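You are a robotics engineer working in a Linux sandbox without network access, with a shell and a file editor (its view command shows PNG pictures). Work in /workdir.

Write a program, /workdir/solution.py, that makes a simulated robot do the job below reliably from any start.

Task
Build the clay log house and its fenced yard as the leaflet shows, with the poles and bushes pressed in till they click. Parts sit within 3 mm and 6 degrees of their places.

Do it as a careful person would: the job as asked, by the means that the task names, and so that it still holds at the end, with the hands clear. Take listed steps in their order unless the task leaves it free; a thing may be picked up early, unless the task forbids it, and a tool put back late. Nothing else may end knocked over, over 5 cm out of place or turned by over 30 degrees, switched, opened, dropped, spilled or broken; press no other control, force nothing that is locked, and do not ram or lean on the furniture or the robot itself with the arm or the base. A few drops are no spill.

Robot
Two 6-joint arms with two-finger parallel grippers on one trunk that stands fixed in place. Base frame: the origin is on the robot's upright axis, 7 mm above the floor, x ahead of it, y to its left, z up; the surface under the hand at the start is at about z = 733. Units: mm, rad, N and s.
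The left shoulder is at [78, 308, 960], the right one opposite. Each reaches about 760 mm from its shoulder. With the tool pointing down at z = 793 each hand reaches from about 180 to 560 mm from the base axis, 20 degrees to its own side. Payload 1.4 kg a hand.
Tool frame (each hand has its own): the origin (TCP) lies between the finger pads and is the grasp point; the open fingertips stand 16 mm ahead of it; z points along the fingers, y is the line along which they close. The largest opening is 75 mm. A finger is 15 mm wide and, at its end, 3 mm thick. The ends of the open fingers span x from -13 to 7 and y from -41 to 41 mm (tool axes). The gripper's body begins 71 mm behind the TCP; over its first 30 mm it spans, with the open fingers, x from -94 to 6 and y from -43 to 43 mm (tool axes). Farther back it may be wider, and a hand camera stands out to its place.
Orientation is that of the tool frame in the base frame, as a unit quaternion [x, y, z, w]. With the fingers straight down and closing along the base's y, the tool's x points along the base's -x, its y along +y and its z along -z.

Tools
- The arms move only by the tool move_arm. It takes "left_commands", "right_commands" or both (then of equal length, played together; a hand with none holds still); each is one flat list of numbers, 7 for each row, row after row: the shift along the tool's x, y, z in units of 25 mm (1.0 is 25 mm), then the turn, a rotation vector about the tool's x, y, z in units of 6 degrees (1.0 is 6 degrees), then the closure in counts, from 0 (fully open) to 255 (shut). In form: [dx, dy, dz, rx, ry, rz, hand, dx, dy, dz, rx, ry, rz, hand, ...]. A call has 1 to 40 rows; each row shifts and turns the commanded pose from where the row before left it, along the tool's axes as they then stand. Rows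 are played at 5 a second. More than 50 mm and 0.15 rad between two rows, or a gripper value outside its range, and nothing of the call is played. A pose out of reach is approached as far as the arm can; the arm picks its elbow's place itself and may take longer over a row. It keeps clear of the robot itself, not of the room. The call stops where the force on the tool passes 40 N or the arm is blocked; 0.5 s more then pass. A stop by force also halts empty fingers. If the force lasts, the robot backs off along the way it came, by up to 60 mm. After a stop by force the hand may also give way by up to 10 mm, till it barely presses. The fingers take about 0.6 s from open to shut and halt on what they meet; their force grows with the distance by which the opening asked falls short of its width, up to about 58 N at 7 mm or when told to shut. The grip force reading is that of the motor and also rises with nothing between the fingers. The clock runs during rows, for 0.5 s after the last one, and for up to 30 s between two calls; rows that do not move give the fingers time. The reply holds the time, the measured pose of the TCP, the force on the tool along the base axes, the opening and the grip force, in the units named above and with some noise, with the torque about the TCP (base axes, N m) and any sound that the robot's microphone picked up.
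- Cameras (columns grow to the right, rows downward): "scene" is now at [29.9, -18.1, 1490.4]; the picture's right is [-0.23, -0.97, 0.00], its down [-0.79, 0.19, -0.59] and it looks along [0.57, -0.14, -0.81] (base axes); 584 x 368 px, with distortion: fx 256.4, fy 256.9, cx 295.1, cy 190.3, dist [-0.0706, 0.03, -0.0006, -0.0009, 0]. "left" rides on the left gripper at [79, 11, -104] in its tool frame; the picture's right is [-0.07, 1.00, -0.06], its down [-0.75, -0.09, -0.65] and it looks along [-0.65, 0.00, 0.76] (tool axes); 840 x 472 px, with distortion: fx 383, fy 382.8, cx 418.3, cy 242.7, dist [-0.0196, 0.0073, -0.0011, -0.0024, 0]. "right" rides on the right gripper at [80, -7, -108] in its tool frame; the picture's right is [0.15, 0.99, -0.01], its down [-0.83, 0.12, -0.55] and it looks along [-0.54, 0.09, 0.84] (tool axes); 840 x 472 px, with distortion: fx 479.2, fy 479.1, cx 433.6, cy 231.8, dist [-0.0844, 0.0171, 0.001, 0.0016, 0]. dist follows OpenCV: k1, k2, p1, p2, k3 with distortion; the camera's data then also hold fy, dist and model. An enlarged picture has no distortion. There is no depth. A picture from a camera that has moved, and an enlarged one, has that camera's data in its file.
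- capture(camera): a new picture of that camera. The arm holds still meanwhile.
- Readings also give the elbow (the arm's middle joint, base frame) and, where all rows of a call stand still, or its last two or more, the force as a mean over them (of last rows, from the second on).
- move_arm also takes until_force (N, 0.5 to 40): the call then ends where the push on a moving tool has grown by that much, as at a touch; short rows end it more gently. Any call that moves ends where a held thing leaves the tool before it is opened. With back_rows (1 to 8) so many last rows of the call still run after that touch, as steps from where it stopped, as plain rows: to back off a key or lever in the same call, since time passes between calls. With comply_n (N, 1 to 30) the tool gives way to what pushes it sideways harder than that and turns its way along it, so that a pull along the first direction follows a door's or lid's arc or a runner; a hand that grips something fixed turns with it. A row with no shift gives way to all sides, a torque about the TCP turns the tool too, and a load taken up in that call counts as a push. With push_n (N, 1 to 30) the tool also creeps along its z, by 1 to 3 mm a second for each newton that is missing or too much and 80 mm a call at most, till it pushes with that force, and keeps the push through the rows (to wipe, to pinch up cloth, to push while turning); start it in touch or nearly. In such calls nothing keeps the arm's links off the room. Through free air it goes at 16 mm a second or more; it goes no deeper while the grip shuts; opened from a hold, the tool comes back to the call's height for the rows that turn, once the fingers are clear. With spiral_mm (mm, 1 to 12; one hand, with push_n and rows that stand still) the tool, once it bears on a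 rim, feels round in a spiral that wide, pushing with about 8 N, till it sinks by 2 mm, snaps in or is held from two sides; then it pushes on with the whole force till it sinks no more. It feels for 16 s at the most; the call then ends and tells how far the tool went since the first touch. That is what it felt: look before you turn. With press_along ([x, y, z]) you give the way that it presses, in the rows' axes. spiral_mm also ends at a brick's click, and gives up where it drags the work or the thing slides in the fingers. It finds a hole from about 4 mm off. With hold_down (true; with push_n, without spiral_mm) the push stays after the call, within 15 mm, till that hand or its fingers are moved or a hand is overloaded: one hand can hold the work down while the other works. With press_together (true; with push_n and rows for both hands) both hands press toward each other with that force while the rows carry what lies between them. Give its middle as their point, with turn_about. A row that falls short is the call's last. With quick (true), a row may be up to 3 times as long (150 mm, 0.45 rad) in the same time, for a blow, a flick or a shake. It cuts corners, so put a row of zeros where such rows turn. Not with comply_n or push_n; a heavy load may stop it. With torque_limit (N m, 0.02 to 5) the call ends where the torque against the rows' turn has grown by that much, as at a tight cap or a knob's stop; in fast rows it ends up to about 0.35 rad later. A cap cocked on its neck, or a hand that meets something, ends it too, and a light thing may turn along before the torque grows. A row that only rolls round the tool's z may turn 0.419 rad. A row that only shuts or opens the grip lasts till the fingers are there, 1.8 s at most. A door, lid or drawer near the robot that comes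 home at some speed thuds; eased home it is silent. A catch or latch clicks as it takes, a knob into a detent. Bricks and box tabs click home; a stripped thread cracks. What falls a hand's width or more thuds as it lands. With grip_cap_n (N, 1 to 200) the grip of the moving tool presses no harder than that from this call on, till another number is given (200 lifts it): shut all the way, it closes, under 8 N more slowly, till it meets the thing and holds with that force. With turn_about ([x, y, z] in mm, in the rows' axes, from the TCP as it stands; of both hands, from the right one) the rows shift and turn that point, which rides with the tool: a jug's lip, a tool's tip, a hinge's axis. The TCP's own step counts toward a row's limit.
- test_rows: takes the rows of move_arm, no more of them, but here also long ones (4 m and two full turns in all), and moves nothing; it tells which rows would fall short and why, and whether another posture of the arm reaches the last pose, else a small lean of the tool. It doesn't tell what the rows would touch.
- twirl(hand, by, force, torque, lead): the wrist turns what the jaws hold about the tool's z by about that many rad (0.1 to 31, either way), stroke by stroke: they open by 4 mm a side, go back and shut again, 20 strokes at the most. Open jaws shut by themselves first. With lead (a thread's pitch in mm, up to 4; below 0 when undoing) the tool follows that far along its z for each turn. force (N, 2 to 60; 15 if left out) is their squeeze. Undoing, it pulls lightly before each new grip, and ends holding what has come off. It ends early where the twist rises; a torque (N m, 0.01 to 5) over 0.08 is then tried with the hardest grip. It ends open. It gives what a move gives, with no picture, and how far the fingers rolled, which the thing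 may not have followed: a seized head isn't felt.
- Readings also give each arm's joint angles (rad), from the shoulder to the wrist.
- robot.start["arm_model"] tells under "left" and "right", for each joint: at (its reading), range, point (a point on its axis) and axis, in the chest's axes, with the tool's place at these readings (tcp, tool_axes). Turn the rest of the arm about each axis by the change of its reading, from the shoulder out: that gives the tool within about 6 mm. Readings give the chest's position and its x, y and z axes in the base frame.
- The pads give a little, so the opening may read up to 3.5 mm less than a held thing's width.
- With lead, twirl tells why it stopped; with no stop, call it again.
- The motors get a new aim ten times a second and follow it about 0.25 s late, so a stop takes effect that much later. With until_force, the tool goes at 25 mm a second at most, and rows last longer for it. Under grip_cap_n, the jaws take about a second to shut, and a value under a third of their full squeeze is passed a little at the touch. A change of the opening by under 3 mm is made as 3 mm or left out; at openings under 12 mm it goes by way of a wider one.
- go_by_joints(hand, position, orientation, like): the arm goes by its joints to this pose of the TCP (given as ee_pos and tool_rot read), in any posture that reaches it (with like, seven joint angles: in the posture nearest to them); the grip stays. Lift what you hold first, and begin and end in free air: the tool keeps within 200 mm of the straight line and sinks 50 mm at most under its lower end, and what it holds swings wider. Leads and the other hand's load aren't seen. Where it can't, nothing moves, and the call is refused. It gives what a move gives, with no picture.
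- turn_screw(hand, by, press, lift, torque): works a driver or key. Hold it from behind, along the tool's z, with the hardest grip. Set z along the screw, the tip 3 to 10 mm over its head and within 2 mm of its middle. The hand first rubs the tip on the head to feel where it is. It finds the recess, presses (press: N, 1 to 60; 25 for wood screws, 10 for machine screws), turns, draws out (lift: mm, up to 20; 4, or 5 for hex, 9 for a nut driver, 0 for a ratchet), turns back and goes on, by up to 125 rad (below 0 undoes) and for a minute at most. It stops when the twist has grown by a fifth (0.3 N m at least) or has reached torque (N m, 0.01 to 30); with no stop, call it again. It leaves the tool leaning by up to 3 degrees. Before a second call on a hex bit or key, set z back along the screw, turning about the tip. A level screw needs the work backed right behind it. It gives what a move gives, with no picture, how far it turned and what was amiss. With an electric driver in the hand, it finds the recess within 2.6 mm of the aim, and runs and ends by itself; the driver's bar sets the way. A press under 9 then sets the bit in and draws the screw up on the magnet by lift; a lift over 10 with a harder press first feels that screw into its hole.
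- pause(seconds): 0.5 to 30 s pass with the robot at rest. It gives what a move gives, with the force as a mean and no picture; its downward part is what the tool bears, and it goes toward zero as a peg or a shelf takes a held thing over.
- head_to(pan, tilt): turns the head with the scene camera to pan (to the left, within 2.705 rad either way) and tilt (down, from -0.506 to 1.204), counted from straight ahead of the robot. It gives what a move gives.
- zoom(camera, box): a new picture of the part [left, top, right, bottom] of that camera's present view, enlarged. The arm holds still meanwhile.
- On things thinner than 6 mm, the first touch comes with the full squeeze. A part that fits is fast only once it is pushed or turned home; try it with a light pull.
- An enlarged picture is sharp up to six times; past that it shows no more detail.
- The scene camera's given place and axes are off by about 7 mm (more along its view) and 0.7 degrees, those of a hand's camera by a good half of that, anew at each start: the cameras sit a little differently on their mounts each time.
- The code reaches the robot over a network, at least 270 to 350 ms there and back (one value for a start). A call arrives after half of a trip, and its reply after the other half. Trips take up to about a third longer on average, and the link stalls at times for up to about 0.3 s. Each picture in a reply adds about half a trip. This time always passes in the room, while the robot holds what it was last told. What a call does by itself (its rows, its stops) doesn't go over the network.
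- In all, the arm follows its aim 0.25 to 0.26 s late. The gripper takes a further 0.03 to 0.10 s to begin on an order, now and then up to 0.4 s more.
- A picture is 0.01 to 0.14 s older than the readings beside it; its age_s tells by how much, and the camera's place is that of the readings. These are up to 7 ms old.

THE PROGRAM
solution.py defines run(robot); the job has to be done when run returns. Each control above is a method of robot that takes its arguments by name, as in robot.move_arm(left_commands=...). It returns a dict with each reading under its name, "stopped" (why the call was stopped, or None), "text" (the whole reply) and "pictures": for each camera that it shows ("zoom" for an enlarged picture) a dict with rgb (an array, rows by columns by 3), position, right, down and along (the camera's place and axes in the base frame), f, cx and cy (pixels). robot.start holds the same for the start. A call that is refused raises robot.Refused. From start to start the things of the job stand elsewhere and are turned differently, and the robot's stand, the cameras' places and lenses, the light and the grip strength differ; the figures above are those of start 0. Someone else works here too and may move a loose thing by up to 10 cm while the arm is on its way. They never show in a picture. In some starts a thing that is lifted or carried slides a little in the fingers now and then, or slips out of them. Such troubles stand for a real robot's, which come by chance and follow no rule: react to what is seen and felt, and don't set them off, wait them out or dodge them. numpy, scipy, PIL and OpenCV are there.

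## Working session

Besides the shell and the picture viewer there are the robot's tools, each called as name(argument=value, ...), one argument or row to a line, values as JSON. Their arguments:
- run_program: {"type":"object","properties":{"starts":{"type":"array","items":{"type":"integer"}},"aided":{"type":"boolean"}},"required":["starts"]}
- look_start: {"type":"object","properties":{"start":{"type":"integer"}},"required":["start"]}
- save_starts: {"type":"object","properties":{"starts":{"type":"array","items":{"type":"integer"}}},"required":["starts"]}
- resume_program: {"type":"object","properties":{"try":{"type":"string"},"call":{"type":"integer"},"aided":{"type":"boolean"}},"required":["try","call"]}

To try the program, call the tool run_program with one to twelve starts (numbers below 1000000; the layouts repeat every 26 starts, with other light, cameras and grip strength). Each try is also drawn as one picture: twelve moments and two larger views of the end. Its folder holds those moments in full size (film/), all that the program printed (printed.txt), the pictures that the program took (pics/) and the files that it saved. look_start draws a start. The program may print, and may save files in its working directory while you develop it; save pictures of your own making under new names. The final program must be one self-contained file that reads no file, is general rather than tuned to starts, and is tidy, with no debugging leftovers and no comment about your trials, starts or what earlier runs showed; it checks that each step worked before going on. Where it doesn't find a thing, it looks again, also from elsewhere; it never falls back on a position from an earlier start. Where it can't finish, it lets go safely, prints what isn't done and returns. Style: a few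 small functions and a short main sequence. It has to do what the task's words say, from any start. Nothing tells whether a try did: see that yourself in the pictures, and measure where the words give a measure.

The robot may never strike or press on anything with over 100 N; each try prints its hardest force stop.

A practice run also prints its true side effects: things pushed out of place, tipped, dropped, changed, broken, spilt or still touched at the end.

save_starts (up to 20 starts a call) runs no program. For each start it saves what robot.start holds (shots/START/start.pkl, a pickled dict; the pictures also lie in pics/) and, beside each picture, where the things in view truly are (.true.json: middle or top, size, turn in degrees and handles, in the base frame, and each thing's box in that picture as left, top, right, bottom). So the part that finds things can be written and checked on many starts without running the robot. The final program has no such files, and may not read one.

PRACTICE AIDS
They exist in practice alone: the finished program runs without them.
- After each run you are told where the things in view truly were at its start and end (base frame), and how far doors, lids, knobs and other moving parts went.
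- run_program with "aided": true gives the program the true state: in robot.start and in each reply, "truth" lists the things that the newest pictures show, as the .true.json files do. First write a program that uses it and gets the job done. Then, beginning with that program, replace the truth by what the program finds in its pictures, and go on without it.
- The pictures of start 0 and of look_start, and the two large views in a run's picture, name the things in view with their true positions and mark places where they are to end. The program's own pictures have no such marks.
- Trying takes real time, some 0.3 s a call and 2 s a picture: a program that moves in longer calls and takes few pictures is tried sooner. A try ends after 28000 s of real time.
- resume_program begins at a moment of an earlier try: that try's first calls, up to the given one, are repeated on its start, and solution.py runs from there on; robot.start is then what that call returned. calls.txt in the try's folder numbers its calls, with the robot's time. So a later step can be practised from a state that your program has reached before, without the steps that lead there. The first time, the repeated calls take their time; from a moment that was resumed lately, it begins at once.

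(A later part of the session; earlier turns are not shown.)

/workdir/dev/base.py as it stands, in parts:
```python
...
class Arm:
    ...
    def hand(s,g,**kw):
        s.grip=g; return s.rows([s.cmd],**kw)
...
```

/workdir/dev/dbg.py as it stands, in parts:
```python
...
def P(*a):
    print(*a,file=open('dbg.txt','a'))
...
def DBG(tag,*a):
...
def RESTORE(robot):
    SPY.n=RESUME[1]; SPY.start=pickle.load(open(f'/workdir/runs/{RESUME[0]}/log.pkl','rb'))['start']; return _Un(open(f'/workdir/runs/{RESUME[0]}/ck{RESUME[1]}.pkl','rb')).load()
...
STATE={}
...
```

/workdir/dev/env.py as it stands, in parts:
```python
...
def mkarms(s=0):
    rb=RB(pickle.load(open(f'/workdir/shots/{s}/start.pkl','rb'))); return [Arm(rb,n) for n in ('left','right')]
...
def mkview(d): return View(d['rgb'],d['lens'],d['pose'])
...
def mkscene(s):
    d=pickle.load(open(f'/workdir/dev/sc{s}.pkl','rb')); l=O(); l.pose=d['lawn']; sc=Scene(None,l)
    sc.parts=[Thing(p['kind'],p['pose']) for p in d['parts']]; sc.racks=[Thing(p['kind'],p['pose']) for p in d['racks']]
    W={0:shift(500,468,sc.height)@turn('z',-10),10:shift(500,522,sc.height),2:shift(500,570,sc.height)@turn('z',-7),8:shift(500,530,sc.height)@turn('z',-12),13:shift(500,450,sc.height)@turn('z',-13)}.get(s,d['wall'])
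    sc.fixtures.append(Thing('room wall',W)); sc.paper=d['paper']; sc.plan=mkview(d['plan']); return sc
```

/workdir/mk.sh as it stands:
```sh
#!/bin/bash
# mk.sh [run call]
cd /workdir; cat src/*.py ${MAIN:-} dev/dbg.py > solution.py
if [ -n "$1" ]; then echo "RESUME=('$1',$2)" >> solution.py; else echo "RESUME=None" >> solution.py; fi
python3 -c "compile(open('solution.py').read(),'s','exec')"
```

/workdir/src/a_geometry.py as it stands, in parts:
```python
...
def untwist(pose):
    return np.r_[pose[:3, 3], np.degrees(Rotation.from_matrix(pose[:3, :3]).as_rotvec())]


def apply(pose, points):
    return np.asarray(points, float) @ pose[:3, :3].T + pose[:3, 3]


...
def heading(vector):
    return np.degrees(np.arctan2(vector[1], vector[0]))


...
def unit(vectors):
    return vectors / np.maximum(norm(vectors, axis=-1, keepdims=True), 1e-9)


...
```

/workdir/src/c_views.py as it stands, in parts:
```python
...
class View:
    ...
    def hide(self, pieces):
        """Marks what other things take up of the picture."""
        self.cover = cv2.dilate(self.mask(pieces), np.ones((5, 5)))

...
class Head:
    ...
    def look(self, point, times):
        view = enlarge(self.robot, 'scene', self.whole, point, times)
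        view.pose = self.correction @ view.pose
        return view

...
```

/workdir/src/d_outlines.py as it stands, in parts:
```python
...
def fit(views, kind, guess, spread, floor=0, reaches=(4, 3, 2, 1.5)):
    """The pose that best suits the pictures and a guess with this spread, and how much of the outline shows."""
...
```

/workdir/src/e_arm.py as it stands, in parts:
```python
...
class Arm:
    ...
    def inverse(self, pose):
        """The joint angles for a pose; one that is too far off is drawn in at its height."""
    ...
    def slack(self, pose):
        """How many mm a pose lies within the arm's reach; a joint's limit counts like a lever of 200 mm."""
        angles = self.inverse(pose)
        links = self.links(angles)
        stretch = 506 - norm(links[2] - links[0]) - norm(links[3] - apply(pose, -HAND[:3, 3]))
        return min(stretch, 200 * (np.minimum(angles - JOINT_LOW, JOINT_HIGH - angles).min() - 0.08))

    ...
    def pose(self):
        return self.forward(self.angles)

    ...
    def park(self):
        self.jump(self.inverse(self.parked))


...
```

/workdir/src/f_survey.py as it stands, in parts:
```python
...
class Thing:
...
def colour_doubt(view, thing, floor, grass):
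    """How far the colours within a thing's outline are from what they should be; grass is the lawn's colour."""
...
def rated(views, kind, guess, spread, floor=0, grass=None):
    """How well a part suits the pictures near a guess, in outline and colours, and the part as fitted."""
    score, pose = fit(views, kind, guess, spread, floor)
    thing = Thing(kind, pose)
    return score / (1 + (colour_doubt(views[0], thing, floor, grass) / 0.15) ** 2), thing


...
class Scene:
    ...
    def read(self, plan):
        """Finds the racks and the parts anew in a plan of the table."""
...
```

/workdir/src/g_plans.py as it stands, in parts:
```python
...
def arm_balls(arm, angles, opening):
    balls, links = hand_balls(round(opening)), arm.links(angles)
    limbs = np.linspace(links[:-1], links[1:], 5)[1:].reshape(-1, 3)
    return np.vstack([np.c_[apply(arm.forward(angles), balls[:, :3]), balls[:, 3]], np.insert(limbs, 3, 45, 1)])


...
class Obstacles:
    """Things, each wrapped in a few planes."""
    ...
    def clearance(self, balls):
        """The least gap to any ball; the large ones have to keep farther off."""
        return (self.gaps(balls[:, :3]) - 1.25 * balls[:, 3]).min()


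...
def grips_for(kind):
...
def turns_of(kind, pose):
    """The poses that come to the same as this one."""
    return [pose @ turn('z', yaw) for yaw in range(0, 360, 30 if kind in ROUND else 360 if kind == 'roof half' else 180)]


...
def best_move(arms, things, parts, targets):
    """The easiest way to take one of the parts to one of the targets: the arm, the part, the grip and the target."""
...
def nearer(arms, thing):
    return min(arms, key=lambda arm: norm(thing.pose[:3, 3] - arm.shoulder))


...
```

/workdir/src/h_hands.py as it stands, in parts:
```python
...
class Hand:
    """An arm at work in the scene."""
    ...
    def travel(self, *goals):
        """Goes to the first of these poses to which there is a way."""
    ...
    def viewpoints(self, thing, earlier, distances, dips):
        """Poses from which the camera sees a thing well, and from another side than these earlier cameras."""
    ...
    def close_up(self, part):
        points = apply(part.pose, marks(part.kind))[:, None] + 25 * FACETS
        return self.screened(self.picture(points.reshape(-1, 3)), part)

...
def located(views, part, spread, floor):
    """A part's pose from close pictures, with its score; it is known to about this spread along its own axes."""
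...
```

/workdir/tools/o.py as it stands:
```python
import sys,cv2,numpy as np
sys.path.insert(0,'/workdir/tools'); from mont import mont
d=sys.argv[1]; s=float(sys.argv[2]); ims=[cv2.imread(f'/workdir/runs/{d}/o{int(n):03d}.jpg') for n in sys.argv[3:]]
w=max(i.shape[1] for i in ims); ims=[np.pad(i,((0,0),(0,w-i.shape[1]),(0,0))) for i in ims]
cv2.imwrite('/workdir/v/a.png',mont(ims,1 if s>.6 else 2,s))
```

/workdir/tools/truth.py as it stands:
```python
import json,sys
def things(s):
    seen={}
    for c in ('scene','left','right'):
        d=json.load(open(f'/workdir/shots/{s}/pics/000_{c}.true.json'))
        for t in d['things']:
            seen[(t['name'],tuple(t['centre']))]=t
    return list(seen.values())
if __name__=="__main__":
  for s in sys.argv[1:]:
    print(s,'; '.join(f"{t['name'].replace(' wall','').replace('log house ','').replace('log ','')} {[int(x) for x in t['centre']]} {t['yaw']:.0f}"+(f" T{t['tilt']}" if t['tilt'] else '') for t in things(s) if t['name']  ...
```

```bash
cd /workdir && grep -v ' lawn \|ckpt\|gripped' runs/027_start1/dbg.txt | sed 's/  */ /g' | cut -c1-170 | head -170
```

```text
[98 0s] ===== lower side wall left
[104 149s] located #1 lower side wall 0.79 [ 2. 2.2 -1.3 -0.6 -0.5 -0.5] 0.76 0.80 0.80 0.80 true[-1.1 -0.8 1.5] yaw 1 tilt 0/1
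[113 160s] located #2 lower side wall 0.37 [ 1.1 -0.4 -2. -0.5 -0. 0.3] 0.36 0.37 0.37 0.37 true[0. 0.5 0.1] yaw 1 tilt 0/0
[115 165s] trim [ 1. -0.9 -1.7 -0.5 0.1 -0.2]
[117 168s] landed [ 1. -1.1 -2.4 -0.3 -0.4 -0. ] [0.6, -1.6, 2.0]
[118 170s] probed [-0.6 0.6 43.5 0.2 -0.1 0. ] [0.5, -0.3, 1.2]
[119 171s] pushed 5 [-1.3 0. -1.9 0.3 0.3 0.1] [-2.4, 1.5, 7.1] []
[121 171s] located #3 lower side wall 0.25 [ 0.2 -0.3 0.2 -0.3 0. -0. ] 0.25 0.26 0.25 0.25 true[-0. 0.6 -0.2] yaw 0 tilt 1/0
[125 179s] ===== lower side wall left
[133 188s] located #4 lower side wall 0.8 [ 3.3 3.8 -1.7 0.6 -0.5 -0.3] 0.23 0.82 0.82 0.82 true[-2.7 -1.7 1.9] yaw 1 tilt 0/0
[145 203s] located #5 lower side wall 0.42 [-0.9 -0.6 -0.4 -0.9 0.5 0.1] 0.43 0.42 0.43 0.42 true[-0. 0.5 -0.4] yaw 1 tilt 1/1
[147 207s] trim [-0.2 -0.6 -7.3 -0. 0.6 -0.1]
[149 211s] landed [-0.1 -1.6 -0.9 -0.3 -0.2 -0.2] [1.8, -2.6, 6.6]
[150 212s] probed [-1.8 -1.9 58.5 -0.2 -0.2 -0.2] [-2.1, 2.0, 7.6]
[153 217s] landed [-0.2 0.1 -6.4 -0. -0.1 0.2] [-1.2, -0.8, 0.7]
[154 219s] pushed 5 [-2. 0.4 -1.2 0.4 0.2 0.1] [0.4, 0.3, 5.8] []
[156 219s] located #6 lower side wall 0.42 [ 0.1 -0.2 0.1 -0. -0.1 -0.1] 0.42 0.06 0.42 0.24 true[ 0. 0.7 -0.3] yaw 0 tilt 1/0
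[160 227s] ===== door right
[165 233s] located #7 door 0.6 [ 6.4 -4.1 -2.3 0.2 0.1 -0.4] 0.16 0.61 0.34 0.62 true[-5.5 6.5 1.5] yaw 0 tilt 0/1
[176 248s] located #8 door 0.66 [-0.7 0.1 0.6 0.2 -0.5 0.3] 0.67 0.18 0.66 0.15 true[-0. 0.4 -0.7] yaw 0 tilt 13/13
[178 253s] trim [-1.9 -2.1 -8.4 -0.4 1. 0. ]
[180 256s] landed [ 1.6 0.2 -4. 0.1 0.3 0. ] [-1.4, -0.4, 2.8]
[182 259s] pushed 5 [ 0.3 0.2 -0.2 0.2 -0.1 -0. ] [2.0, 3.0, 6.5] []
[184 259s] located #9 door 0.5 [-0.3 -0.2 -1.6 0. -0.3 0.1] 0.50 0.11 0.45 0.48 true[0.6 0.4 0.9] yaw -0 tilt 0/0
[187 266s] ===== doorway wall left
[192 272s] located #10 doorway wall 0.74 [ 5. -0.9 -1.2 -3.3 -0.6 0.3] 0.76 0.76 0.76 0.76 true[-4.5 -1.4 1.3] yaw 0 tilt 0/4
[204 288s] located #11 doorway wall 0.13 [-0.1 -0.3 -1.5 -0.9 -0.4 0.3] 0.13 0.02 0.13 0.02 true[-0.4 -0.5 0.3] yaw 0 tilt 1/1
[204 288s] TROUBLE the doorway wall is not seen in the fingers
[207 294s] ===== plain end wall left
[213 302s] located #12 plain end wall 0.74 [ 3.5 -0. -0.2 -1.6 -0.4 -0.6] 0.75 0.75 0.75 0.75 true[-3.2 -1.6 0.3] yaw 0 tilt 0/2
[224 317s] located #13 plain end wall 0.23 [-1.2 -1.3 -2.5 -0.6 -0.9 -0.8] 0.18 0.05 0.23 0.07 true[ 0. 1. -0.7] yaw 1 tilt 2/2
[226 322s] trim [ 1.4 -0.3 -2.5 -0.7 -0.3 -0.1]
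[228 325s] landed [-0.1 -0.3 -5.9 0.2 0. -0.2] [4.9, -4.3, 0.3]
[229 327s] pushed 5 [-1.2 -1.7 -1.7 -0.4 0.4 -0.2] [-2.9, 1.7, 7.4] []
[231 327s] located #14 plain end wall 0.19 [ 0.8 -0.4 0.3 -0.8 -1.2 -0.1] 0.19 0.19 0.19 0.19 true[-0.8 1.1 -0.6] yaw 1 tilt 0/1
[235 335s] ===== short fence right
[241 342s] located #15 short fence 0.64 [ 1.8 -3.7 -0.9 -0. -0.3 0.1] 0.36 0.65 0.65 0.65 true[-1.8 4.6 0.4] yaw -0 tilt 0/0
[252 358s] located #16 short fence 0.68 [ 1.7 0.2 -2. -0.2 -0.5 -0.3] 0.69 0.67 0.69 0.69 true[ 0.2 0.2 -0.1] yaw -0 tilt 1/1
[254 362s] trim [-1.1 -1.9 -6.7 -0.1 0.5 0.5]
[256 366s] landed [-0. 0.7 -7.9 0. -0.2 0.3] [0.2, 0.4, 1.8]
[257 367s] pushed 5 [-0.3 1.1 -0.2 0. -0. 0.1] [0.2, -0.5, 4.7] []
[259 367s] located #17 short fence 0.64 [-0. 0.2 -0.1 0.3 0.1 -0.2] 0.61 0.59 0.63 0.64 true[-0.2 0.2 0.3] yaw 0 tilt 0/0
[263 375s] ===== short fence right
[272 386s] located #18 short fence 0.62 [ 1.1 -3. -0.6 -0.2 0.2 0.2] 0.62 0.61 0.61 0.61 true[-1.6 3.4 0.1] yaw -0 tilt 0/0
[284 402s] located #19 short fence 0.64 [-1. 0.4 -2.9 -0.1 -0.5 0. ] 0.64 0.64 0.63 0.64 true[ 0.2 -0.1 0.3] yaw -0 tilt 1/1
[286 407s] trim [-2.1 -1.4 -5.7 -0. 0.7 0.5]
[288 410s] landed [ 0.6 0.3 -1.4 -0.1 0.1 -0. ] [-2.1, 0.1, 7.1]
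[289 411s] probed [1.1 1.2 6.4 0.1 0.3 0. ] [-0.9, 0.2, 10.5]
[292 416s] landed [-1.8 0. -8.5 -0.1 0.2 0.2] [-2.9, -2.4, 3.5]
[293 417s] pushed 5 [-0.8 1.5 -0.3 -0. 0.3 0.1] [-1.2, -1.2, 3.7] []
[295 417s] located #20 short fence 0.58 [ 0.1 -0.4 0.3 -0. 1.4 -0.5] 0.57 0.21 0.58 0.18 true[0.3 0.4 0.5] yaw 0 tilt 0/2
[298 424s] ===== long fence right
[305 433s] located #21 long fence 0.64 [ 1.6 -3.6 -1. 0.4 0.1 0.3] 0.30 0.65 0.65 0.65 true[-2. 4.3 0.5] yaw -0 tilt 0/0
[318 450s] located #22 long fence 0.62 [ 0.6 -0.1 -0.4 0.1 -0.4 -0. ] 0.62 0.62 0.61 0.61 true[-0.3 -0.3 0.6] yaw 0 tilt 2/2
[320 454s] trim [-1.1 -2.2 -9.6 -0.4 0.6 0.2]
[322 458s] landed [-0.3 0.2 -7.5 -0.2 0.2 -0. ] [-0.7, 0.0, 3.0]
[323 459s] pushed 5 [-0.4 -0. 0.3 -0.1 0.1 -0. ] [-0.2, 1.0, 3.6] []
[325 459s] located #23 long fence 0.62 [-0.2 0. -0. 0.2 -0.2 -0.2] 0.61 0.62 0.61 0.61 true[-0.3 0.3 0.1] yaw 0 tilt 0/0
[328 466s] ===== long fence right
[336 475s] located #24 long fence 0.62 [ 1.2 -2.3 -1. 1.7 -0.2 0.5] 0.36 0.63 0.63 0.63 true[-1. 3. 0.4] yaw -0 tilt 0/1
[347 490s] located #25 long fence 0.63 [ 0.7 0.2 -0.8 0.8 -0.4 -0.3] 0.63 0.63 0.63 0.63 true[-0.4 1. 0.5] yaw 0 tilt 2/1
[349 494s] trim [-2.6 -1.4 -6.7 0.2 0.6 0.2]
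[351 498s] landed [ 0.3 0.5 -8.5 0. -0.2 0.2] [0.9, -0.2, 2.5]
[352 499s] pushed 5 [-0.7 0.6 -1.2 0.3 0.1 0.2] [0.2, 0.2, 2.2] []
[354 499s] located #26 long fence 0.63 [-0.9 0.2 -0.2 0.9 -1.1 -0. ] 0.63 0.63 0.63 0.63 true[ 0.1 -0.3 1.3] yaw 1 tilt 1/2
[358 507s] ===== pole right
[363 512s] located #27 pole 0.56 [ 3.2 -4.6 -2.7 -1.6 0.3 9.3] 0.34 0.55 0.60 0.60 true[-1.8 5.1 1.5] yaw -11 tilt 0/1
[373 526s] located #28 pole 0.73 [-0.6 -0. 0.3 -0.6 0.2 0. ] 0.73 0.72 0.72 0.72 true[ 0. 0.8 -0.4] yaw -12 tilt 2/3
[375 530s] trim [ 1.9 0.4 1.3 0.8 -0.1 0.2]
[377 534s] landed [ 0. 0.4 -5. 0.2 0. 0.1] [1.6, 3.2, 1.8]
[378 535s] pushed 10 [-3.1 0.4 -2.4 -0.2 0.4 0.2] [-4.9, -3.5, 8.4] []
[379 537s] pushed 18 [-3.4 -0.3 -3.6 -0.3 0.7 0.3] [2.8, 3.2, 17.0] []
[380 539s] pushed 26 [-6.3 -1.8 -8.1 -0.5 1.1 0.3] [2.6, 3.5, 21.8] ['heard: snap']
[384 545s] ===== pole right
[389 551s] located #29 pole 0.61 [ 2.3 -3.5 -2.1 -1.2 -0.1 -3.4] 0.61 0.61 0.63 0.63 true[-2.1 3.5 0.7] yaw 25 tilt 0/1
[397 562s] located #30 pole 0.69 [-0.3 -0.1 -0.7 -0.5 -0.5 -0. ] 0.69 0.67 0.68 0.68 true[ 0.1 -0. -0.3] yaw 23 tilt 1/1
[399 566s] trim [-3. -0.7 -7.6 -0. 0.8 0.3]
[401 569s] landed [ 1.2 1. -5. -0. -0.2 -0.1] [-0.2, 0.3, 5.4]
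[402 571s] pushed 10 [ 1.3 0.3 0.5 -0.1 -0.3 0.1] [3.7, 1.6, 13.2] []
[403 572s] pushed 18 [ 1.1 0. -1.2 -0.1 -0.4 -0. ] [2.2, 1.1, 17.5] []
[404 574s] pushed 26 [ 1.2 -3.3 -4.6 -0.7 -0.4 0.1] [0.7, 0.9, 22.7] ['heard: snap']
[408 580s] ===== window wall left
[413 586s] located #31 window wall 0.78 [ 6.3 -1.1 -1.2 -0.7 0.2 -1.5] 0.77 0.79 0.80 0.79 true[-5.2 -2.3 0.6] yaw 0 tilt 0/1
[421 597s] located #32 window wall 0.07 [-2. -0.1 -1.6 -0.4 -1.1 0.5] 0.07 0.06 0.07 0.07 true[-0.1 -0.4 0.2] yaw 0 tilt 2/2
[421 597s] TROUBLE the window wall is not seen in the fingers
[424 603s] ===== window wall left
[429 608s] located #33 window wall 0.81 [ 2.8 -0.2 -3.1 1.2 0.3 -0.8] 0.84 0.84 0.84 0.84 true[-2. -0.5 2.6] yaw 0 tilt 0/1
[440 623s] located #34 window wall 0.26 [ 4. 0.6 -7.4 0.4 -1.8 -0.6] 0.10 0.31 0.10 0.28 true[-4.2 -0.3 8.2] yaw 1 tilt 1/2
[442 627s] trim [ 0.1 0.5 -7.9 0.3 0.6 -0.3]
[444 631s] landed [-0.6 1.5 -6.8 0.1 0.2 0.1] [-0.3, -0.4, 1.0]
[445 632s] pushed 5 [-0.1 1.9 14.3 0.2 -0.1 -0.3] [2.9, -3.3, 13.5] []
[446 634s] pushed 10 [ 0.4 1.3 13.5 0.4 0. -0.3] [-0.9, 1.5, 16.1] []
[447 635s] pushed 15 [ 1.7 1.3 12.4 0.3 -0.1 -0.4] [1.7, -1.6, 21.7] []
[450 640s] landed [-0.1 0.1 -6.3 -0.2 -0.1 -0.2] [0.0, 0.2, 1.9]
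[451 642s] pushed 5 [ 1.2 0.3 14.1 0.1 0.1 -0.3] [-2.6, 3.1, 12.1] []
[452 643s] pushed 10 [ 1.5 -0.1 13.1 -0. -0. -0.3] [-0.8, 0.2, 18.2] []
[453 645s] pushed 15 [ 2.2 0.4 12.4 0.1 -0.1 -0.3] [-3.2, 1.0, 21.2] []
[456 647s] located #35 window wall 0.32 [ 3.3 0.1 -1.4 0.3 -1.8 0.2] 0.31 0.34 0.10 0.33 true[-6.3 -0.3 9.4] yaw 1 tilt 1/2
[458 652s] landed [ 0.6 -1. -9.9 -0.3 -0.1 -0.1] [0.4, -0.4, 1.1]
[459 654s] pushed 5 [ 2.6 0.6 11.5 0.1 -0.1 -0.4] [-1.3, 1.9, 12.7] []
[460 655s] pushed 10 [ 1.2 -0.5 10.6 0.3 0. -0.3] [2.9, -1.3, 17.9] []
[461 657s] pushed 15 [ 2.8 0.2 9.7 -0. -0.2 -0.3] [-1.6, 0.9, 20.9] []
[464 662s] landed [-0.5 0.2 -7.3 -0.1 0. -0.1] [0.9, -0.9, 0.7]
[465 664s] pushed 5 [ 1.1 0.2 11.4 -0. -0.1 -0.1] [1.2, -3.0, 14.1] []
[466 665s] pushed 10 [ 1.8 0.1 10.6 -0.1 -0.2 -0.3] [2.2, -2.1, 18.3] []
[467 667s] pushed 15 [ 2.9 -0.5 9.2 0.1 -0.2 -0.2] [1.2, -1.8, 21.9] []
[470 669s] located #36 window wall 0.32 [-1.4 0. -0.1 0.1 -0.9 -0.2] 0.32 0.31 0.10 0.31 true[-4.3 -0. 9.9] yaw 1 tilt 2/2
[472 674s] landed [-0.2 0.2 -6.7 0. -0.1 0.3] [-0.1, -0.3, 1.6]
[473 676s] pushed 5 [ 2.6 -0.3 11.6 -0.4 -0.3 -0.7] [-1.4, 1.1, 9.7] []
[474 677s] pushed 10 [ 2.3 -1. 10.3 -0. -0.3 -0.4] [0.8, -1.9, 18.7] []
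[475 679s] pushed 15 [ 3.5 -0.9 9.6 -0.2 -0.6 -0.6] [-1.4, 1.4, 19.5] []
[478 684s] landed [-1.2 -0. -7.5 -0.2 0.2 0. ] [0.8, -1.1, 1.3]
[479 686s] pushed 5 [ 1.9 -0.1 11.3 -0.2 -0.4 -0.2] [1.5, -1.5, 13.7] []
[480 687s] pushed 10 [ 2.2 -0. 10.4 0. -0.4 -0.3] [0.8, -1.4, 17.9] []
[481 689s] pushed 15 [ 2.7 -0.3 9.4 -0.1 -0.5 -0.3] [0.0, -0.1, 22.0] []
[484 691s] located #37 window wall 0.32 [ 1.6 0. 0.2 0.1 -0.8 0.1] 0.32 0.34 0.11 0.32 true[-6.3 -0.7 10.1] yaw 1 tilt 2/2
[486 696s] landed [ 0.7 -0.9 -7.3 -0.2 -0.2 -0.2] [1.9, -3.2, 2.0]
[487 697s] pushed 5 [ 3.3 -2.1 11. -0.6 -0.4 -0.2] [0.0, 0.1, 13.0] []
[488 699s] pushed 10 [ 3.7 -2.4 10.4 -0.5 -0.4 -0.4] [0.9, -1.8, 17.8] []
[489 700s] pushed 15 [ 4.4 -2.4 9.2 -0.6 -0.7 -0.4] [1.4, -1.6, 21.0] []
[492 706s] landed [ 2. 0.6 -7.9 -0.2 -0.1 -0.3] [-2.6, 4.5, -0.4]
[493 707s] pushed 5 [ 2.6 -0.9 11.1 -0.1 -0.1 -0.3] [1.1, -2.4, 15.0] []
[494 709s] pushed 10 [ 3.7 -0.6 10.4 0.1 -0.5 -0.4] [1.8, -2.2, 17.3] []
[495 710s] pushed 15 [ 4.4 -1.1 9.1 -0.2 -0.7 -0.4] [-1.2, 1.0, 18.5] []
[498 712s] located #38 window wall 0.35 [-2. 0.1 -0.3 0.1 0.4 0.2] 0.35 0.28 0.12 0.30 true[-3.4 -0.4 10.7] yaw 1 tilt 2/1
[500 718s] landed [-1.3 0.4 -6.1 -0.1 0.2 0.3] [0.0, 0.0, 1.3]
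[501 719s] pushed 5 [ 1.1 0.1 10.8 -0.2 -0.2 -0.1] [2.1, -3.4, 13.8] []
[502 721s] pushed 10 [ 1.8 -0.3 9.6 -0.2 -0.4 -0.2] [-0.9, 0.8, 16.9] []
[503 722s] pushed 15 [ 3.2 -0.6 8.5 -0. -0.3 -0.3] [0.7, -1.4, 22.2] []
[506 728s] landed [-0.2 -0.7 -6.2 -0.2 0.2 0. ] [0.2, 0.4, 1.9]
[507 729s] pushed 5 [ 2.8 -1.5 10.6 -0.4 -0.3 -0.2] [-0.5, -3.3, 13.6] []
[508 730s] pushed 10 [ 3.6 -2.1 9.7 -0.6 -0.4 -0.2] [-1.7, -1.5, 14.0] []
[509 732s] pushed 15 [ 4.2 -1.9 8.5 -0.6 -0.4 -0.3] [-4.1, 1.1, 20.5] []
[512 734s] located #39 window wall 0.36 [-0.7 0. -0.1 0.1 0.8 -0.1] 0.36 0.31 0.11 0.31 true[-3.6 0.1 10.9] yaw 1 tilt 2/1
[514 740s] landed [-0.1 1.1 -7. -0.1 -0.1 -0.2] [-0.3, -0.2, 1.7]
[515 741s] pushed 5 [ 3.9 -0.3 -10.8 -0.5 -0.8 -0. ] [2.6, -3.2, 4.1] []
[517 741s] located #40 window wall 0.26 [10.8 1.6 -7.9 -0.2 2.7 -0.3] 0.05 0.32 0.05 0.05 true[-16.2 -1.9 17.5] yaw 1 tilt 2/2
[518 744s] pushed 10 [ 16.6 -0. -15.8 -1.3 -2.4 -1. ] [-4.7, 1.7, 4.9] []
[520 744s] located #41 window wall 0.29 [ 0.7 -0. -0.7 -0.3 0.6 0.4] 0.30 0.20 0.05 0.33 true[-17. -1.8 18.2] yaw 1 tilt 4/2
[521 748s] pushed 15 [ 17.7 0.9 -15.5 -1.1 -2.2 -0.6] [-3.9, -1.4, 7.8] []
[523 748s] located #42 window wall 0.28 [-0.5 -0. -0.4 -0.2 0.3 0.4] 0.28 0.20 0.34 0.27 true[-16.8 -2.6 18.3] yaw 0 tilt 4/2
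[526 756s] landed [ 1.1 -2.8 -14.2 -0.5 -0.6 0.1] [1.6, -2.0, 1.3]
[527 758s] pushed 5 [ 9.5 -10.2 -10.8 -2.2 -2.1 -0.1] [0.3, 0.1, 0.9] []
[529 758s] located #43 window wall 0.34 [-0.6 -0.9 -1. 0.3 -0.6 -1.1] 0.34 0.23 0.32 0.18 true[-15.7 -1.6 20.1] yaw 2 tilt 5/4
[530 761s] pushed 10 [ 12.5 -10.7 -17.2 -2.5 -2.6 -0. ] [-0.7, 2.0, 3.6] []
[532 761s] located #44 window wall 0.32 [-0.3 0.1 -0.1 0.1 -0. 0. ] 0.32 0.03 0.06 0.05 true[-15.4 -1.5 20. ] yaw 2 tilt 5/4
[533 765s] pushed 15 [ 11.4 -12. -18. -2.5 -2.5 0. ] [1.5, -0.1, 6.5] []
[535 765s] located #45 window wall 0.31 [ 0.1 -0. -0.1 -0. 0.2 -0.3] 0.31 0.03 0.29 0.28 true[-15.6 -1.5 20.2] yaw 2 tilt 4/4
[538 769s] located #46 window wall 0.3 [-0.2 0.3 0.7 -0.1 0.1 1. ] 0.31 0.25 0.27 0.30 true[-15.5 -1.4 18.9] yaw 1 tilt 6/5
[540 774s] landed [ 0.8 0.7 -12. -0.4 -0.2 -0. ] [1.3, -2.0, 0.8]
[541 776s] pushed 5 [ 4.2 -2.8 4.3 -0.8 -0.7 -0.1] [1.7, -4.6, 9.1] []
[542 777s] pushed 10 [ 5. -3.2 2.8 -0.9 -0.7 -0.1] [-2.7, 1.2, 12.0] []
[543 779s] pushed 15 [ 5.6 -3.5 1.7 -1. -0.6 -0.3] [-3.9, 1.6, 16.1] []
[545 779s] located #47 window wall 0.27 [ 2.2 0.5 -0.1 0. -1.4 1.4] 0.28 0.25 0.08 0.26 true[-16.7 -2. 19.5] yaw 0 tilt 1/2
[548 786s] landed [-1.9 1. -8.4 -0.3 0. -0. ] [-0.2, -1.1, 1.1]
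[549 787s] pushed 5 [ 2.6 -1.2 6.3 -0.1 -0.1 -0.1] [2.1, -3.4, 10.4] []
[550 789s] pushed 10 [ 2.8 -2.1 5. -0.3 -0.3 -0.1] [-4.7, 3.5, 11.7] []
[551 790s] pushed 15 [ 3.4 -2.2 3.9 -0.5 -0.3 -0.2] [0.1, -1.4, 19.0] []
[554 792s] located #48 window wall 0.3 [-0.3 -0.3 0.1 0. -1.5 0.1] 0.30 0.31 0.37 0.36 true[-16.2 -1.6 19.9] yaw -1 tilt 2/3
[554 792s] TROUBLE the window wall does not go in
[557 800s] ===== gable left
[562 806s] located #49 gable 0.71 [ 2.7 1. -1.1 -0.3 -1.1 -0.3] 0.72 0.72 0.72 0.72 true[-1.3 -2. 2.2] yaw -0 tilt 0/1
[575 824s] located #50 gable 0.65 [ 2.1 -0. -1.9 0. 0.2 0.4] 0.66 0.04 0.66 0.66 true[ 0.1 -0.2 0.2] yaw 0 tilt 1/1
[577 828s] trim [ 2.7 -1.7 0.7 -1. -0.5 -0.2]
[579 832s] landed [ 6.4 11.9 3.6 2.6 -1.7 0.1] [1.9, -1.7, 2.7]
[582 837s] landed [-2.8 -5.7 13.3 1.1 -0.8 -0. ] [3.7, -3.9, 10.9]
[585 839s] located #51 gable 0.6 [ 0.3 -0. -0.1 -0.1 -0.1 -0. ] 0.61 0.04 0.61 0.60 true[-0.3 0.1 0.4] yaw 0 tilt 0/0
[587 845s] landed [ 4. 5. 7.6 2.6 -1.9 -0.2] [1.2, -0.2, 4.0]
[590 850s] landed [-4.1 -5.3 13.4 1. -0.9 -0. ] [2.3, -2.4, 11.8]
[593 852s] located #52 gable 0.58 [ 0.3 -1.5 0.6 -1.1 -0.6 -1.2] 0.60 0.04 0.60 0.03 true[-0.1 0.8 0.5] yaw 1 tilt 1/1
```

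```bash
cd /workdir && ls runs | tail -3 && python3 tools/o.py 027_start1 0.55 3 11 14 32 34 9
```

```text
025_start1
026_start1
027_start1
```

View /workdir/v/a.png

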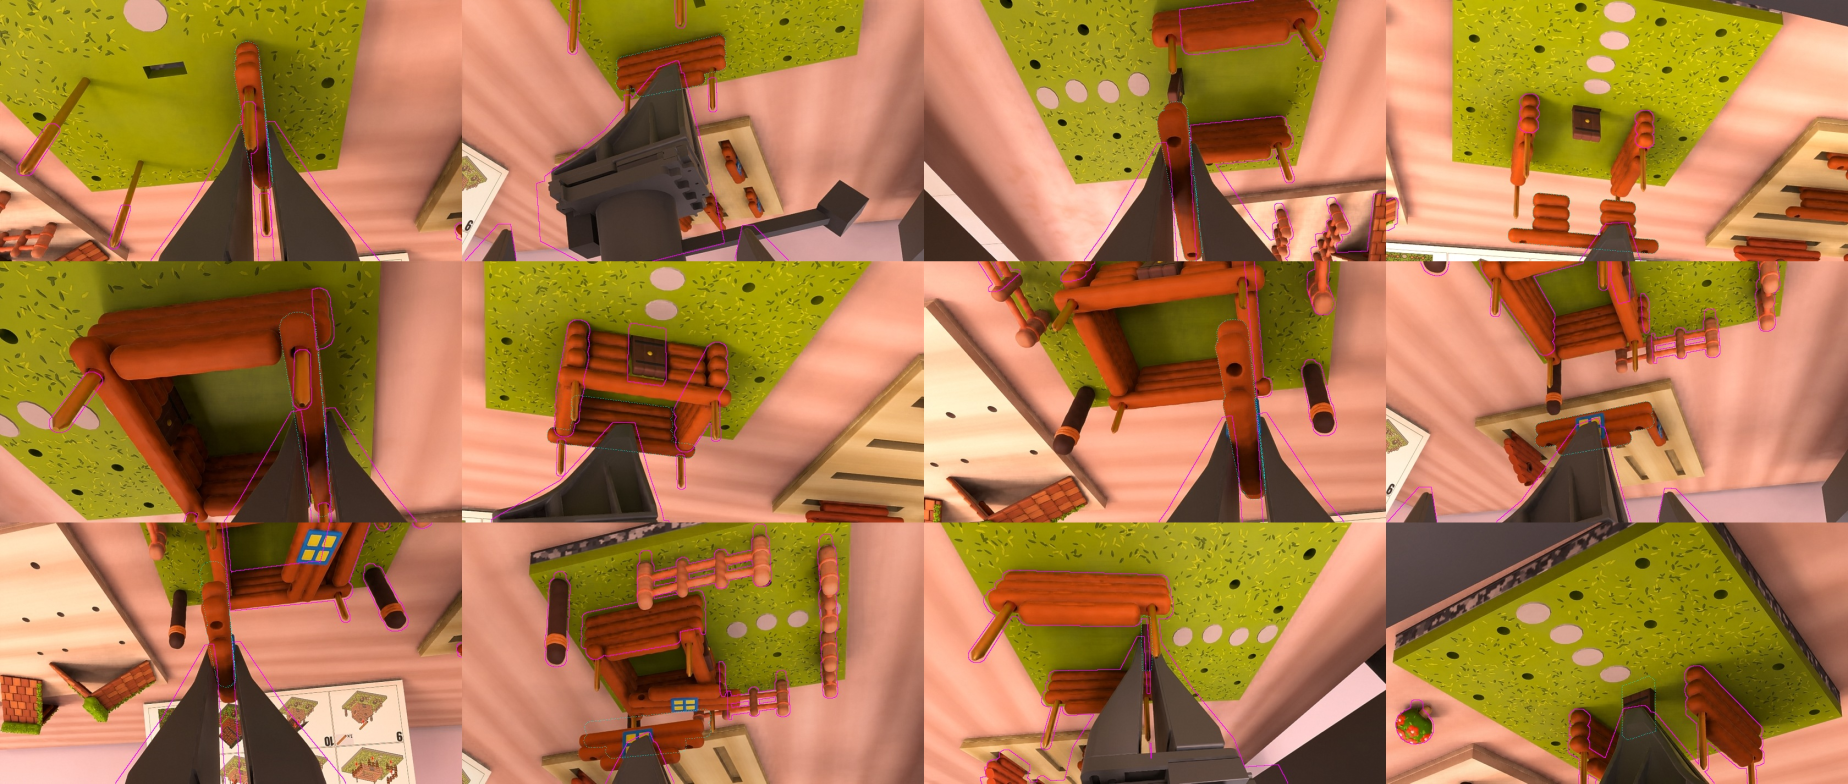

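```bash
cd /workdir && grep ' lawn ' runs/027_start1/dbg.txt | sed 's/  */ /g' | awk 'NR<=60' | cut -d']' -f2- | paste - - - | cut -c1-200; grep -v 'ckpt\|gripped' runs/027_start1/dbg.txt | sed 's/  */ /g' | cut -c1-170 | grep -A28 '===== roof half' | head -60
```

```text
 lawn left [-1.7 0.1 -0.4 -0.1 0. -0.1]	 lawn right [-0.1 1.9 -0.7 0.2 -0.2 0.2]	 lawn left [-2.2 -0.2 -1.7 -0.1 0.1 -0. ]
 lawn right [ 0. 1.9 -0.8 0.1 -0.2 0.2]	 lawn left [-0.8 -1.2 0.2 -0.2 -0. -0.1]	 lawn right [-0.9 -2. -3.5 -0.3 -0.1 -0.1]
 lawn left [-2.5 -0.9 -0.9 -0.2 0.2 -0. ]	 lawn right [-0.9 -2.1 -3.5 -0.3 -0. -0.1]	 lawn right [-0.3 0.5 0.4 0.4 0.2 0.2]
 lawn left [-0.1 -1.1 2.1 -0.3 0.2 0.4]	 lawn right [-0.7 1.3 -0.4 0.5 0.1 0. ]	 lawn left [-0.1 -1.1 2.1 -0.3 0.2 0.4]
 lawn left [-0.7 -1.4 -0.7 -0.5 -0. 0. ]	 lawn right [ 0.1 2.1 0.9 0.3 0.4 -0.2]	 lawn left [-1.4 -1.8 -0.2 -0.6 -0.2 -0.1]
 lawn right [ 0.5 1.3 0.9 0.2 0.2 -0.2]	 lawn left [-1.9 -0.9 -1.9 -0.5 0. -0. ]	 lawn right [ 0.1 1.9 0.9 0.2 0.3 -0.1]
 lawn right [-0.5 3.8 0.3 0.8 0.2 0.1]	 lawn left [-1.7 -1.8 1.4 -0.4 0.5 0.3]	 lawn right [-1.5 3.4 -0.2 0.7 0.1 0.1]
 lawn left [-1.7 -1.8 1.4 -0.4 0.5 0.3]	 lawn right [-2.6 4. -0. 0.7 0.2 0.3]	 lawn left [-1.4 -3.1 1.7 -0.6 0.4 0.2]
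 lawn right [-3.4 4.2 -0.3 0.6 0.3 0.3]	 lawn left [-1.4 -3.1 1.7 -0.6 0.4 0.2]	 lawn right [0.8 1.7 0.6 0.4 0.1 0.1]
 lawn left [-4.3 0.4 -3.2 0. 0.3 -0.2]	 lawn right [-0. 1.7 0.4 0.4 0.2 0.1]	 lawn left [-4.3 0.4 -3.2 0. 0.3 -0.1]
 lawn right [-4. 0.3 0.3 0.1 0.5 0.3]	 lawn left [-0.5 -3. -0.1 -0.3 -0.1 -0.1]	 lawn right [-2.2 -0. -0.9 0.1 0.2 0.2]
 lawn left [-0.5 -2.9 -0. -0.3 -0.1 -0.1]	 lawn right [ 1.9 0.4 2.1 0.1 -0.1 -0.1]	 lawn left [-1. 0.7 -3.6 0.2 -0.2 -0.1]
 lawn right [-3.4 -1.3 -1.5 0. 0.1 0.5]	 lawn left [-0.1 -0.8 -2.9 -0.1 -0.2 -0.1]	 lawn left [-0.9 0.6 -1.2 -0.1 0. 0.1]
 lawn right [ 0.2 1.8 -0.8 0.1 -0.2 0.3]	 lawn left [-1.5 -1.3 -0.1 -0.1 0. 0.1]	 lawn right [-1. -1.8 -3.8 -0.3 -0. -0. ]
 lawn left [-1.3 -1.8 0.9 -0.2 -0. 0.1]	 lawn right [-1. -1.9 -3.8 -0.3 -0. -0. ]	 lawn left [-1.3 -1.8 0.9 -0.2 -0. 0. ]
 lawn right [-1. -1.8 -3.8 -0.3 -0. -0. ]	 lawn left [-1.1 -1.8 1.1 -0.3 -0. 0.1]	 lawn right [-1. -1.8 -3.8 -0.3 -0. -0. ]
 lawn left [-0.8 -1.3 0.9 -0.3 -0. 0.1]	 lawn right [-0.9 -1.9 -3.8 -0.3 -0. -0. ]	 lawn left [-1. -1.3 0.9 -0.3 -0. 0.1]
 lawn right [-0.9 -1.9 -3.8 -0.3 -0. -0. ]	 lawn left [-1.4 -0.5 -0.2 -0.1 0.1 0.1]	 lawn right [-0.9 -1.9 -3.9 -0.3 -0. -0. ]
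 lawn left [-1.3 0.7 -1.2 -0. 0.3 0.1]	 lawn right [-0.8 -1.8 -3.9 -0.3 -0. -0. ]	 lawn left [-1.3 1.2 -1.6 0.1 0.2 0.1]
 lawn right [-0.8 -1.9 -3.9 -0.3 -0. -0. ]	 lawn left [-2. -1.2 -0.3 -0.2 0. 0. ]	 lawn right [-0.9 -1.8 -3.8 -0.3 -0. 0. ]
[639 928s] ===== roof half None
[639 928s] ===== roof half right
[644 934s] located #58 roof half 0.44 [-1.1 -2.6 -1.8 -0.5 -0.4 0.6] 0.43 0.44 0.44 0.44 true[1.5 2.5 0.6] yaw -0 tilt 0/2
[652 944s] lawn right [ 1.5 -0.2 1.2 0. 0. 0. ]
[654 947s] lawn left [ 0.6 1. -3.8 0.1 -0.1 -0.1]
[654 947s] located #59 roof half 0.49 [ 0.5 -0. -1.9 0.1 0.2 -0. ] 0.49 0.48 0.48 0.48 true[-0.7 0.1 -0.2] yaw 1 tilt 0/2
[656 951s] trim [ 2.9 1.6 4.6 0.9 -0.4 0.3]
[658 955s] landed [ 0.4 0.3 -5.6 0.4 0.1 0. ] [1.5, 2.5, -0.1]
[659 956s] pushed 5 [-7.2 -4.1 -7.9 -1. 1.5 0. ] [-1.1, -1.1, 0.4] []
[660 956s] lawn right [-0.2 0. -0.3 0.1 0. 0.3]
[661 956s] lawn left [ 0.3 0.6 -3.8 0.2 -0.1 -0.2]
[661 956s] located #60 roof half 0.48 [-0.4 -0.2 0.4 -0.2 -0.3 0.1] 0.48 0.48 0.48 0.48 true[-0.2 -0.3 -0.1] yaw 0 tilt 1/2
[662 960s] pushed 10 [ -5.6 -2. -10.3 -0.6 1.3 -0. ] [1.6, 1.7, 2.4] []
[663 960s] lawn right [-0.7 -0.7 -0.6 0.2 0.1 0.3]
[664 960s] lawn left [ 0.3 0.7 -3.8 0.1 -0.1 -0.1]
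[664 960s] located #61 roof half 0.46 [-0.2 -0. 0.1 0. 0.1 -0. ] 0.46 0.46 0.46 0.46 true[ 0.4 0.1 -0.4] yaw 0 tilt 1/1
[665 963s] pushed 15 [ -6.2 -1.9 -12.2 -0.5 1.6 0. ] [-0.1, 0.9, 4.4] []
[666 963s] lawn right [-1.2 -2.4 -1.5 0. 0.1 0.4]
[667 963s] lawn left [ 0.3 0.3 -4.1 0.1 -0.1 -0.2]
[667 963s] located #62 roof half 0.47 [-0.4 -0.1 0.2 -0. 0.2 -0.2] 0.47 0.47 0.47 0.47 true[ 0.6 -0.2 -0.3] yaw 0 tilt 1/2
[670 971s] landed [ 1.1 1. -0.8 0.6 -0.2 0.1] [0.4, 1.3, 1.1]
[671 972s] probed [ -4.7 0.6 -10. 0.1 1.2 0.1] [-2.5, -2.8, 3.6]
[672 974s] pushed 5 [-4.3 0.3 -9. 0. 1.1 0.1] [-0.4, -1.1, -0.6] []
[673 974s] lawn right [ 0.2 -0.5 0.2 0.1 0. 0.3]
[674 974s] lawn left [ 0.3 0.4 -4. 0.1 -0.1 -0.1]
[674 974s] located #63 roof half 0.47 [ 1. 0.3 -0.4 0.3 -0.5 0.4] 0.48 0.47 0.47 0.47 true[ 0.1 -0.2 -0.2] yaw 0 tilt 1/1
[675 977s] pushed 10 [ -7. -0.4 -12.6 -0.2 1.7 -0. ] [-4.0, -2.7, 2.7] []
[676 977s] lawn right [-1.1 -1.3 -1.3 0.1 0.1 0.5]
[677 977s] lawn left [ 0.3 0.4 -4. 0.1 -0.1 -0.2]
[677 977s] located #64 roof half 0.47 [-0.5 -0.2 0.3 -0.1 0.2 -0.2] 0.47 0.47 0.47 0.47 true[ 0.5 -0.2 -0.4] yaw 0 tilt 0/2
```

```bash
cd /workdir && python3 - <<'EOF'
s=open('src/f_survey.py').read()
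s=s.replace('''    return score / (1 + (colour_doubt(views[0], thing, floor, grass) / 0.15) ** 2), thing''','''    facing = max(views, key=lambda view: abs(unit(apply(inv(pose), view.pose[:3, 3]))[1]))
    return score / (1 + (colour_doubt(facing, thing, floor, grass) / 0.15) ** 2), thing''')
open('src/f_survey.py','w').write(s)
EOF
cat > dev/t11.py <<'EOF'
exec(open('/workdir/dev/env.py').read())
def LOCATED(views,part,spread,floor,found,score,options):
    print(n,part.kind,round(score,2),untwist(inv(part.pose)@found.pose).round(1),' '.join(f'{s:.2f}/{fit(views,t.kind,t.pose,spread/2,floor+1)[0]:.2f}' for s,t in options))
def load(d,n):
    V,t=pickle.load(open(f'/workdir/runs/{d}/o{n:03d}.pkl','rb')); pose,spread,floor=pickle.load(open(f'/workdir/runs/{d}/g{n:03d}.pkl','rb')); views=[]
    for x in V: v=mkview(x); v.cover=x['cover']; views.append(v)
    return views,Thing(t['kind'],pose),spread,floor
if __name__=='__main__':
  for n in map(int,sys.argv[2:]): located(*load(sys.argv[1],n))
EOF
python3 dev/t11.py 027_start1 2 3 5 6 8 9 11 13 14 32 34 35 36 40 50 | sed 's/  */ /g'
```

```text
2 lower side wall 0.69 [ 1.1 -0.4 -2. -0.5 -0. 0.3] 0.69/0.69 0.69/0.69 0.69/0.69 0.69/0.69
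3 lower side wall 0.69 [ 0.2 -0.3 0.2 -0.3 0. -0. ] 0.68/0.68 0.69/0.68 0.68/0.68 0.68/0.68
5 lower side wall 0.69 [-0.9 -0.7 -0.4 -1. 0.5 0. ] 0.70/0.70 0.70/0.70 0.70/0.70 0.70/0.70
6 lower side wall 0.7 [ 0.1 -0.2 0.1 -0. -0.1 -0.1] 0.70/0.71 0.05/0.41 0.70/0.71 0.14/0.55
8 door 0.66 [-0.7 0.1 0.6 0.2 -0.5 0.3] 0.67/0.67 0.18/0.18 0.66/0.65 0.15/0.14
9 door 0.5 [-0.3 -0.2 -1.6 0. -0.3 0.1] 0.50/0.49 0.11/0.14 0.45/0.49 0.48/0.47
11 doorway wall 0.6 [-0.1 -0.3 -1.5 -0.9 -0.5 0.3] 0.61/0.74 0.02/0.26 0.61/0.74 0.01/0.24
13 plain end wall 0.69 [-1.2 -1.3 -2.5 -0.6 -0.9 -0.8] 0.53/0.72 0.05/0.36 0.71/0.72 0.50/0.72
14 plain end wall 0.63 [ 0.9 -0.4 0.3 -0.7 -1.3 -0.2] 0.64/0.68 0.64/0.68 0.64/0.68 0.64/0.68
32 window wall 0.66 [-2. -0.1 -1.6 -0.4 -1.1 0.5] 0.66/0.66 0.49/0.67 0.67/0.66 0.66/0.67
34 window wall 0.68 [-0.7 0.1 0.3 0.3 -0.5 0.5] 0.68/0.68 0.31/0.34 0.68/0.68 0.28/0.29
35 window wall 0.54 [-3.7 -0.3 7.8 0.1 0. 0.7] 0.31/0.33 0.34/0.34 0.58/0.59 0.33/0.33
36 window wall 0.53 [-6. -0.3 9.6 0.1 0.1 0.5] 0.32/0.32 0.31/0.35 0.60/0.60 0.31/0.32
40 window wall 0.42 [-1.6 0.2 -0. -0.4 1. 0.2] 0.43/0.41 0.32/0.33 0.05/0.51 0.05/0.51
50 gable 0.68 [ 2.1 -0. -1.9 0. 0.2 0.4] 0.68/0.68 0.19/0.45 0.68/0.68 0.68/0.68
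```

```bash
cd /workdir && cat > dev/t12.py <<'EOF'
exec(open('/workdir/dev/env.py').read())
for s in (0,1,5,7,8,9,10,13,15,16,17,19):
    sc=mkscene(s); arms=mkarms(s)
    for p in sc.parts:
        if p.kind not in('beam','bush') or best_move(arms,sc.things,[p],[p.pose]): continue
        arm=nearer(arms,p); out=[]
        for g in grips_for(p.kind):
          for pose in (turns_of(p.kind,p.pose) if p.kind=='bush' else [p.pose]):
            tool=pose@g.pose
            if arm.slack(tool)<0: continue
            balls=arm_balls(arm,arm.inverse(tool),g.opening)+(0,0,4,0)
            out.append(min((round(Obstacles([t]).clearance(balls),1),t.kind) for t in sc.things if t is not p))
        print(s,p.kind,(p.pose[:3,3]-(0,0,sc.height)).round(1),round(heading(p.pose[:,0])),max(out,default=None))
EOF
python3 dev/t12.py
cat > dev/e10.py <<'EOF'
def run(robot):
    arms,scene=RESTORE(robot); STATE['scene']=scene
    hands=[Hand(a,scene) for a in arms]; hands[0].other,hands[1].other=hands[::-1]; hand=hands[1]
    for part in [p for p in scene.parts if p.kind=='bush']:
        cams=[]; views=[]
        for k in range(4):
            hand.travel(*hand.viewpoints(part,cams,(200,260),(35,45,60))); views.append(hand.close_up(part)); cams.append(views[-1].pose)
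        hand.park(); v=scene.head.look(part.pose[:3,3],6); v.hide([])
        DBG('bush',views,part); DBG('head',[v],part); P([t for t in REPLIES[-1][2]['truth'] if 'bush' in t['name']])
EOF
MAIN=dev/e10.py ./mk.sh 024_start1 97
```

```text
0 beam [ 211.9 -447.7    8.2] 159 (np.float64(-2.9), 'trunk')
1 beam [ 468.7 -396.2    9.9] 62 (np.float64(0.3), 'yard rack')
5 beam [ 486.  -411.5    7.5] 93 (np.float64(-1.3), 'yard rack')
7 beam [ 299.5 -438.3    9.8] 100 (np.float64(0.2), 'yard rack')
7 bush [ 247.9 -331.     8.2] -1 (np.float64(13.2), 'pole')
7 bush [ 229.8 -191.2    7.6] 0 (np.float64(10.5), 'trunk')
8 beam [ 382.4 -404.4    9.8] 96 (np.float64(0.7), 'yard rack')
8 bush [ 234.5 -279.     9. ] 0 (np.float64(11.9), 'trunk')
9 beam [ 219.  -135.7   10.3] 124 (np.float64(-0.7), 'trunk')
9 bush [ 288.3 -241.     5.5] 0 (np.float64(13.2), 'table')
10 beam [601.1 352.    9. ] 158 (np.float64(-1.1), 'yard rack')
13 beam [ 331.4 -326.4    6.8] 78 (np.float64(-6.9), 'pole')
13 bush [ 250.7 -358.7    6.9] 0 (np.float64(13.5), 'table')
13 bush [ 271.6 -248.5    7.4] -1 (np.float64(15.1), 'table')
15 beam [ 546.1 -320.3   10.2] 96 (np.float64(-0.2), 'yard rack')
16 beam [565.6 430.8  10.3] 88 (np.float64(0.7), 'yard rack')
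17 beam [431.2 284.4   8.7] 95 (np.float64(-0.9), 'yard rack')
19 bush [ 588.  -327.9    6.4] 1 (np.float64(-0.6), 'yard rack')
```

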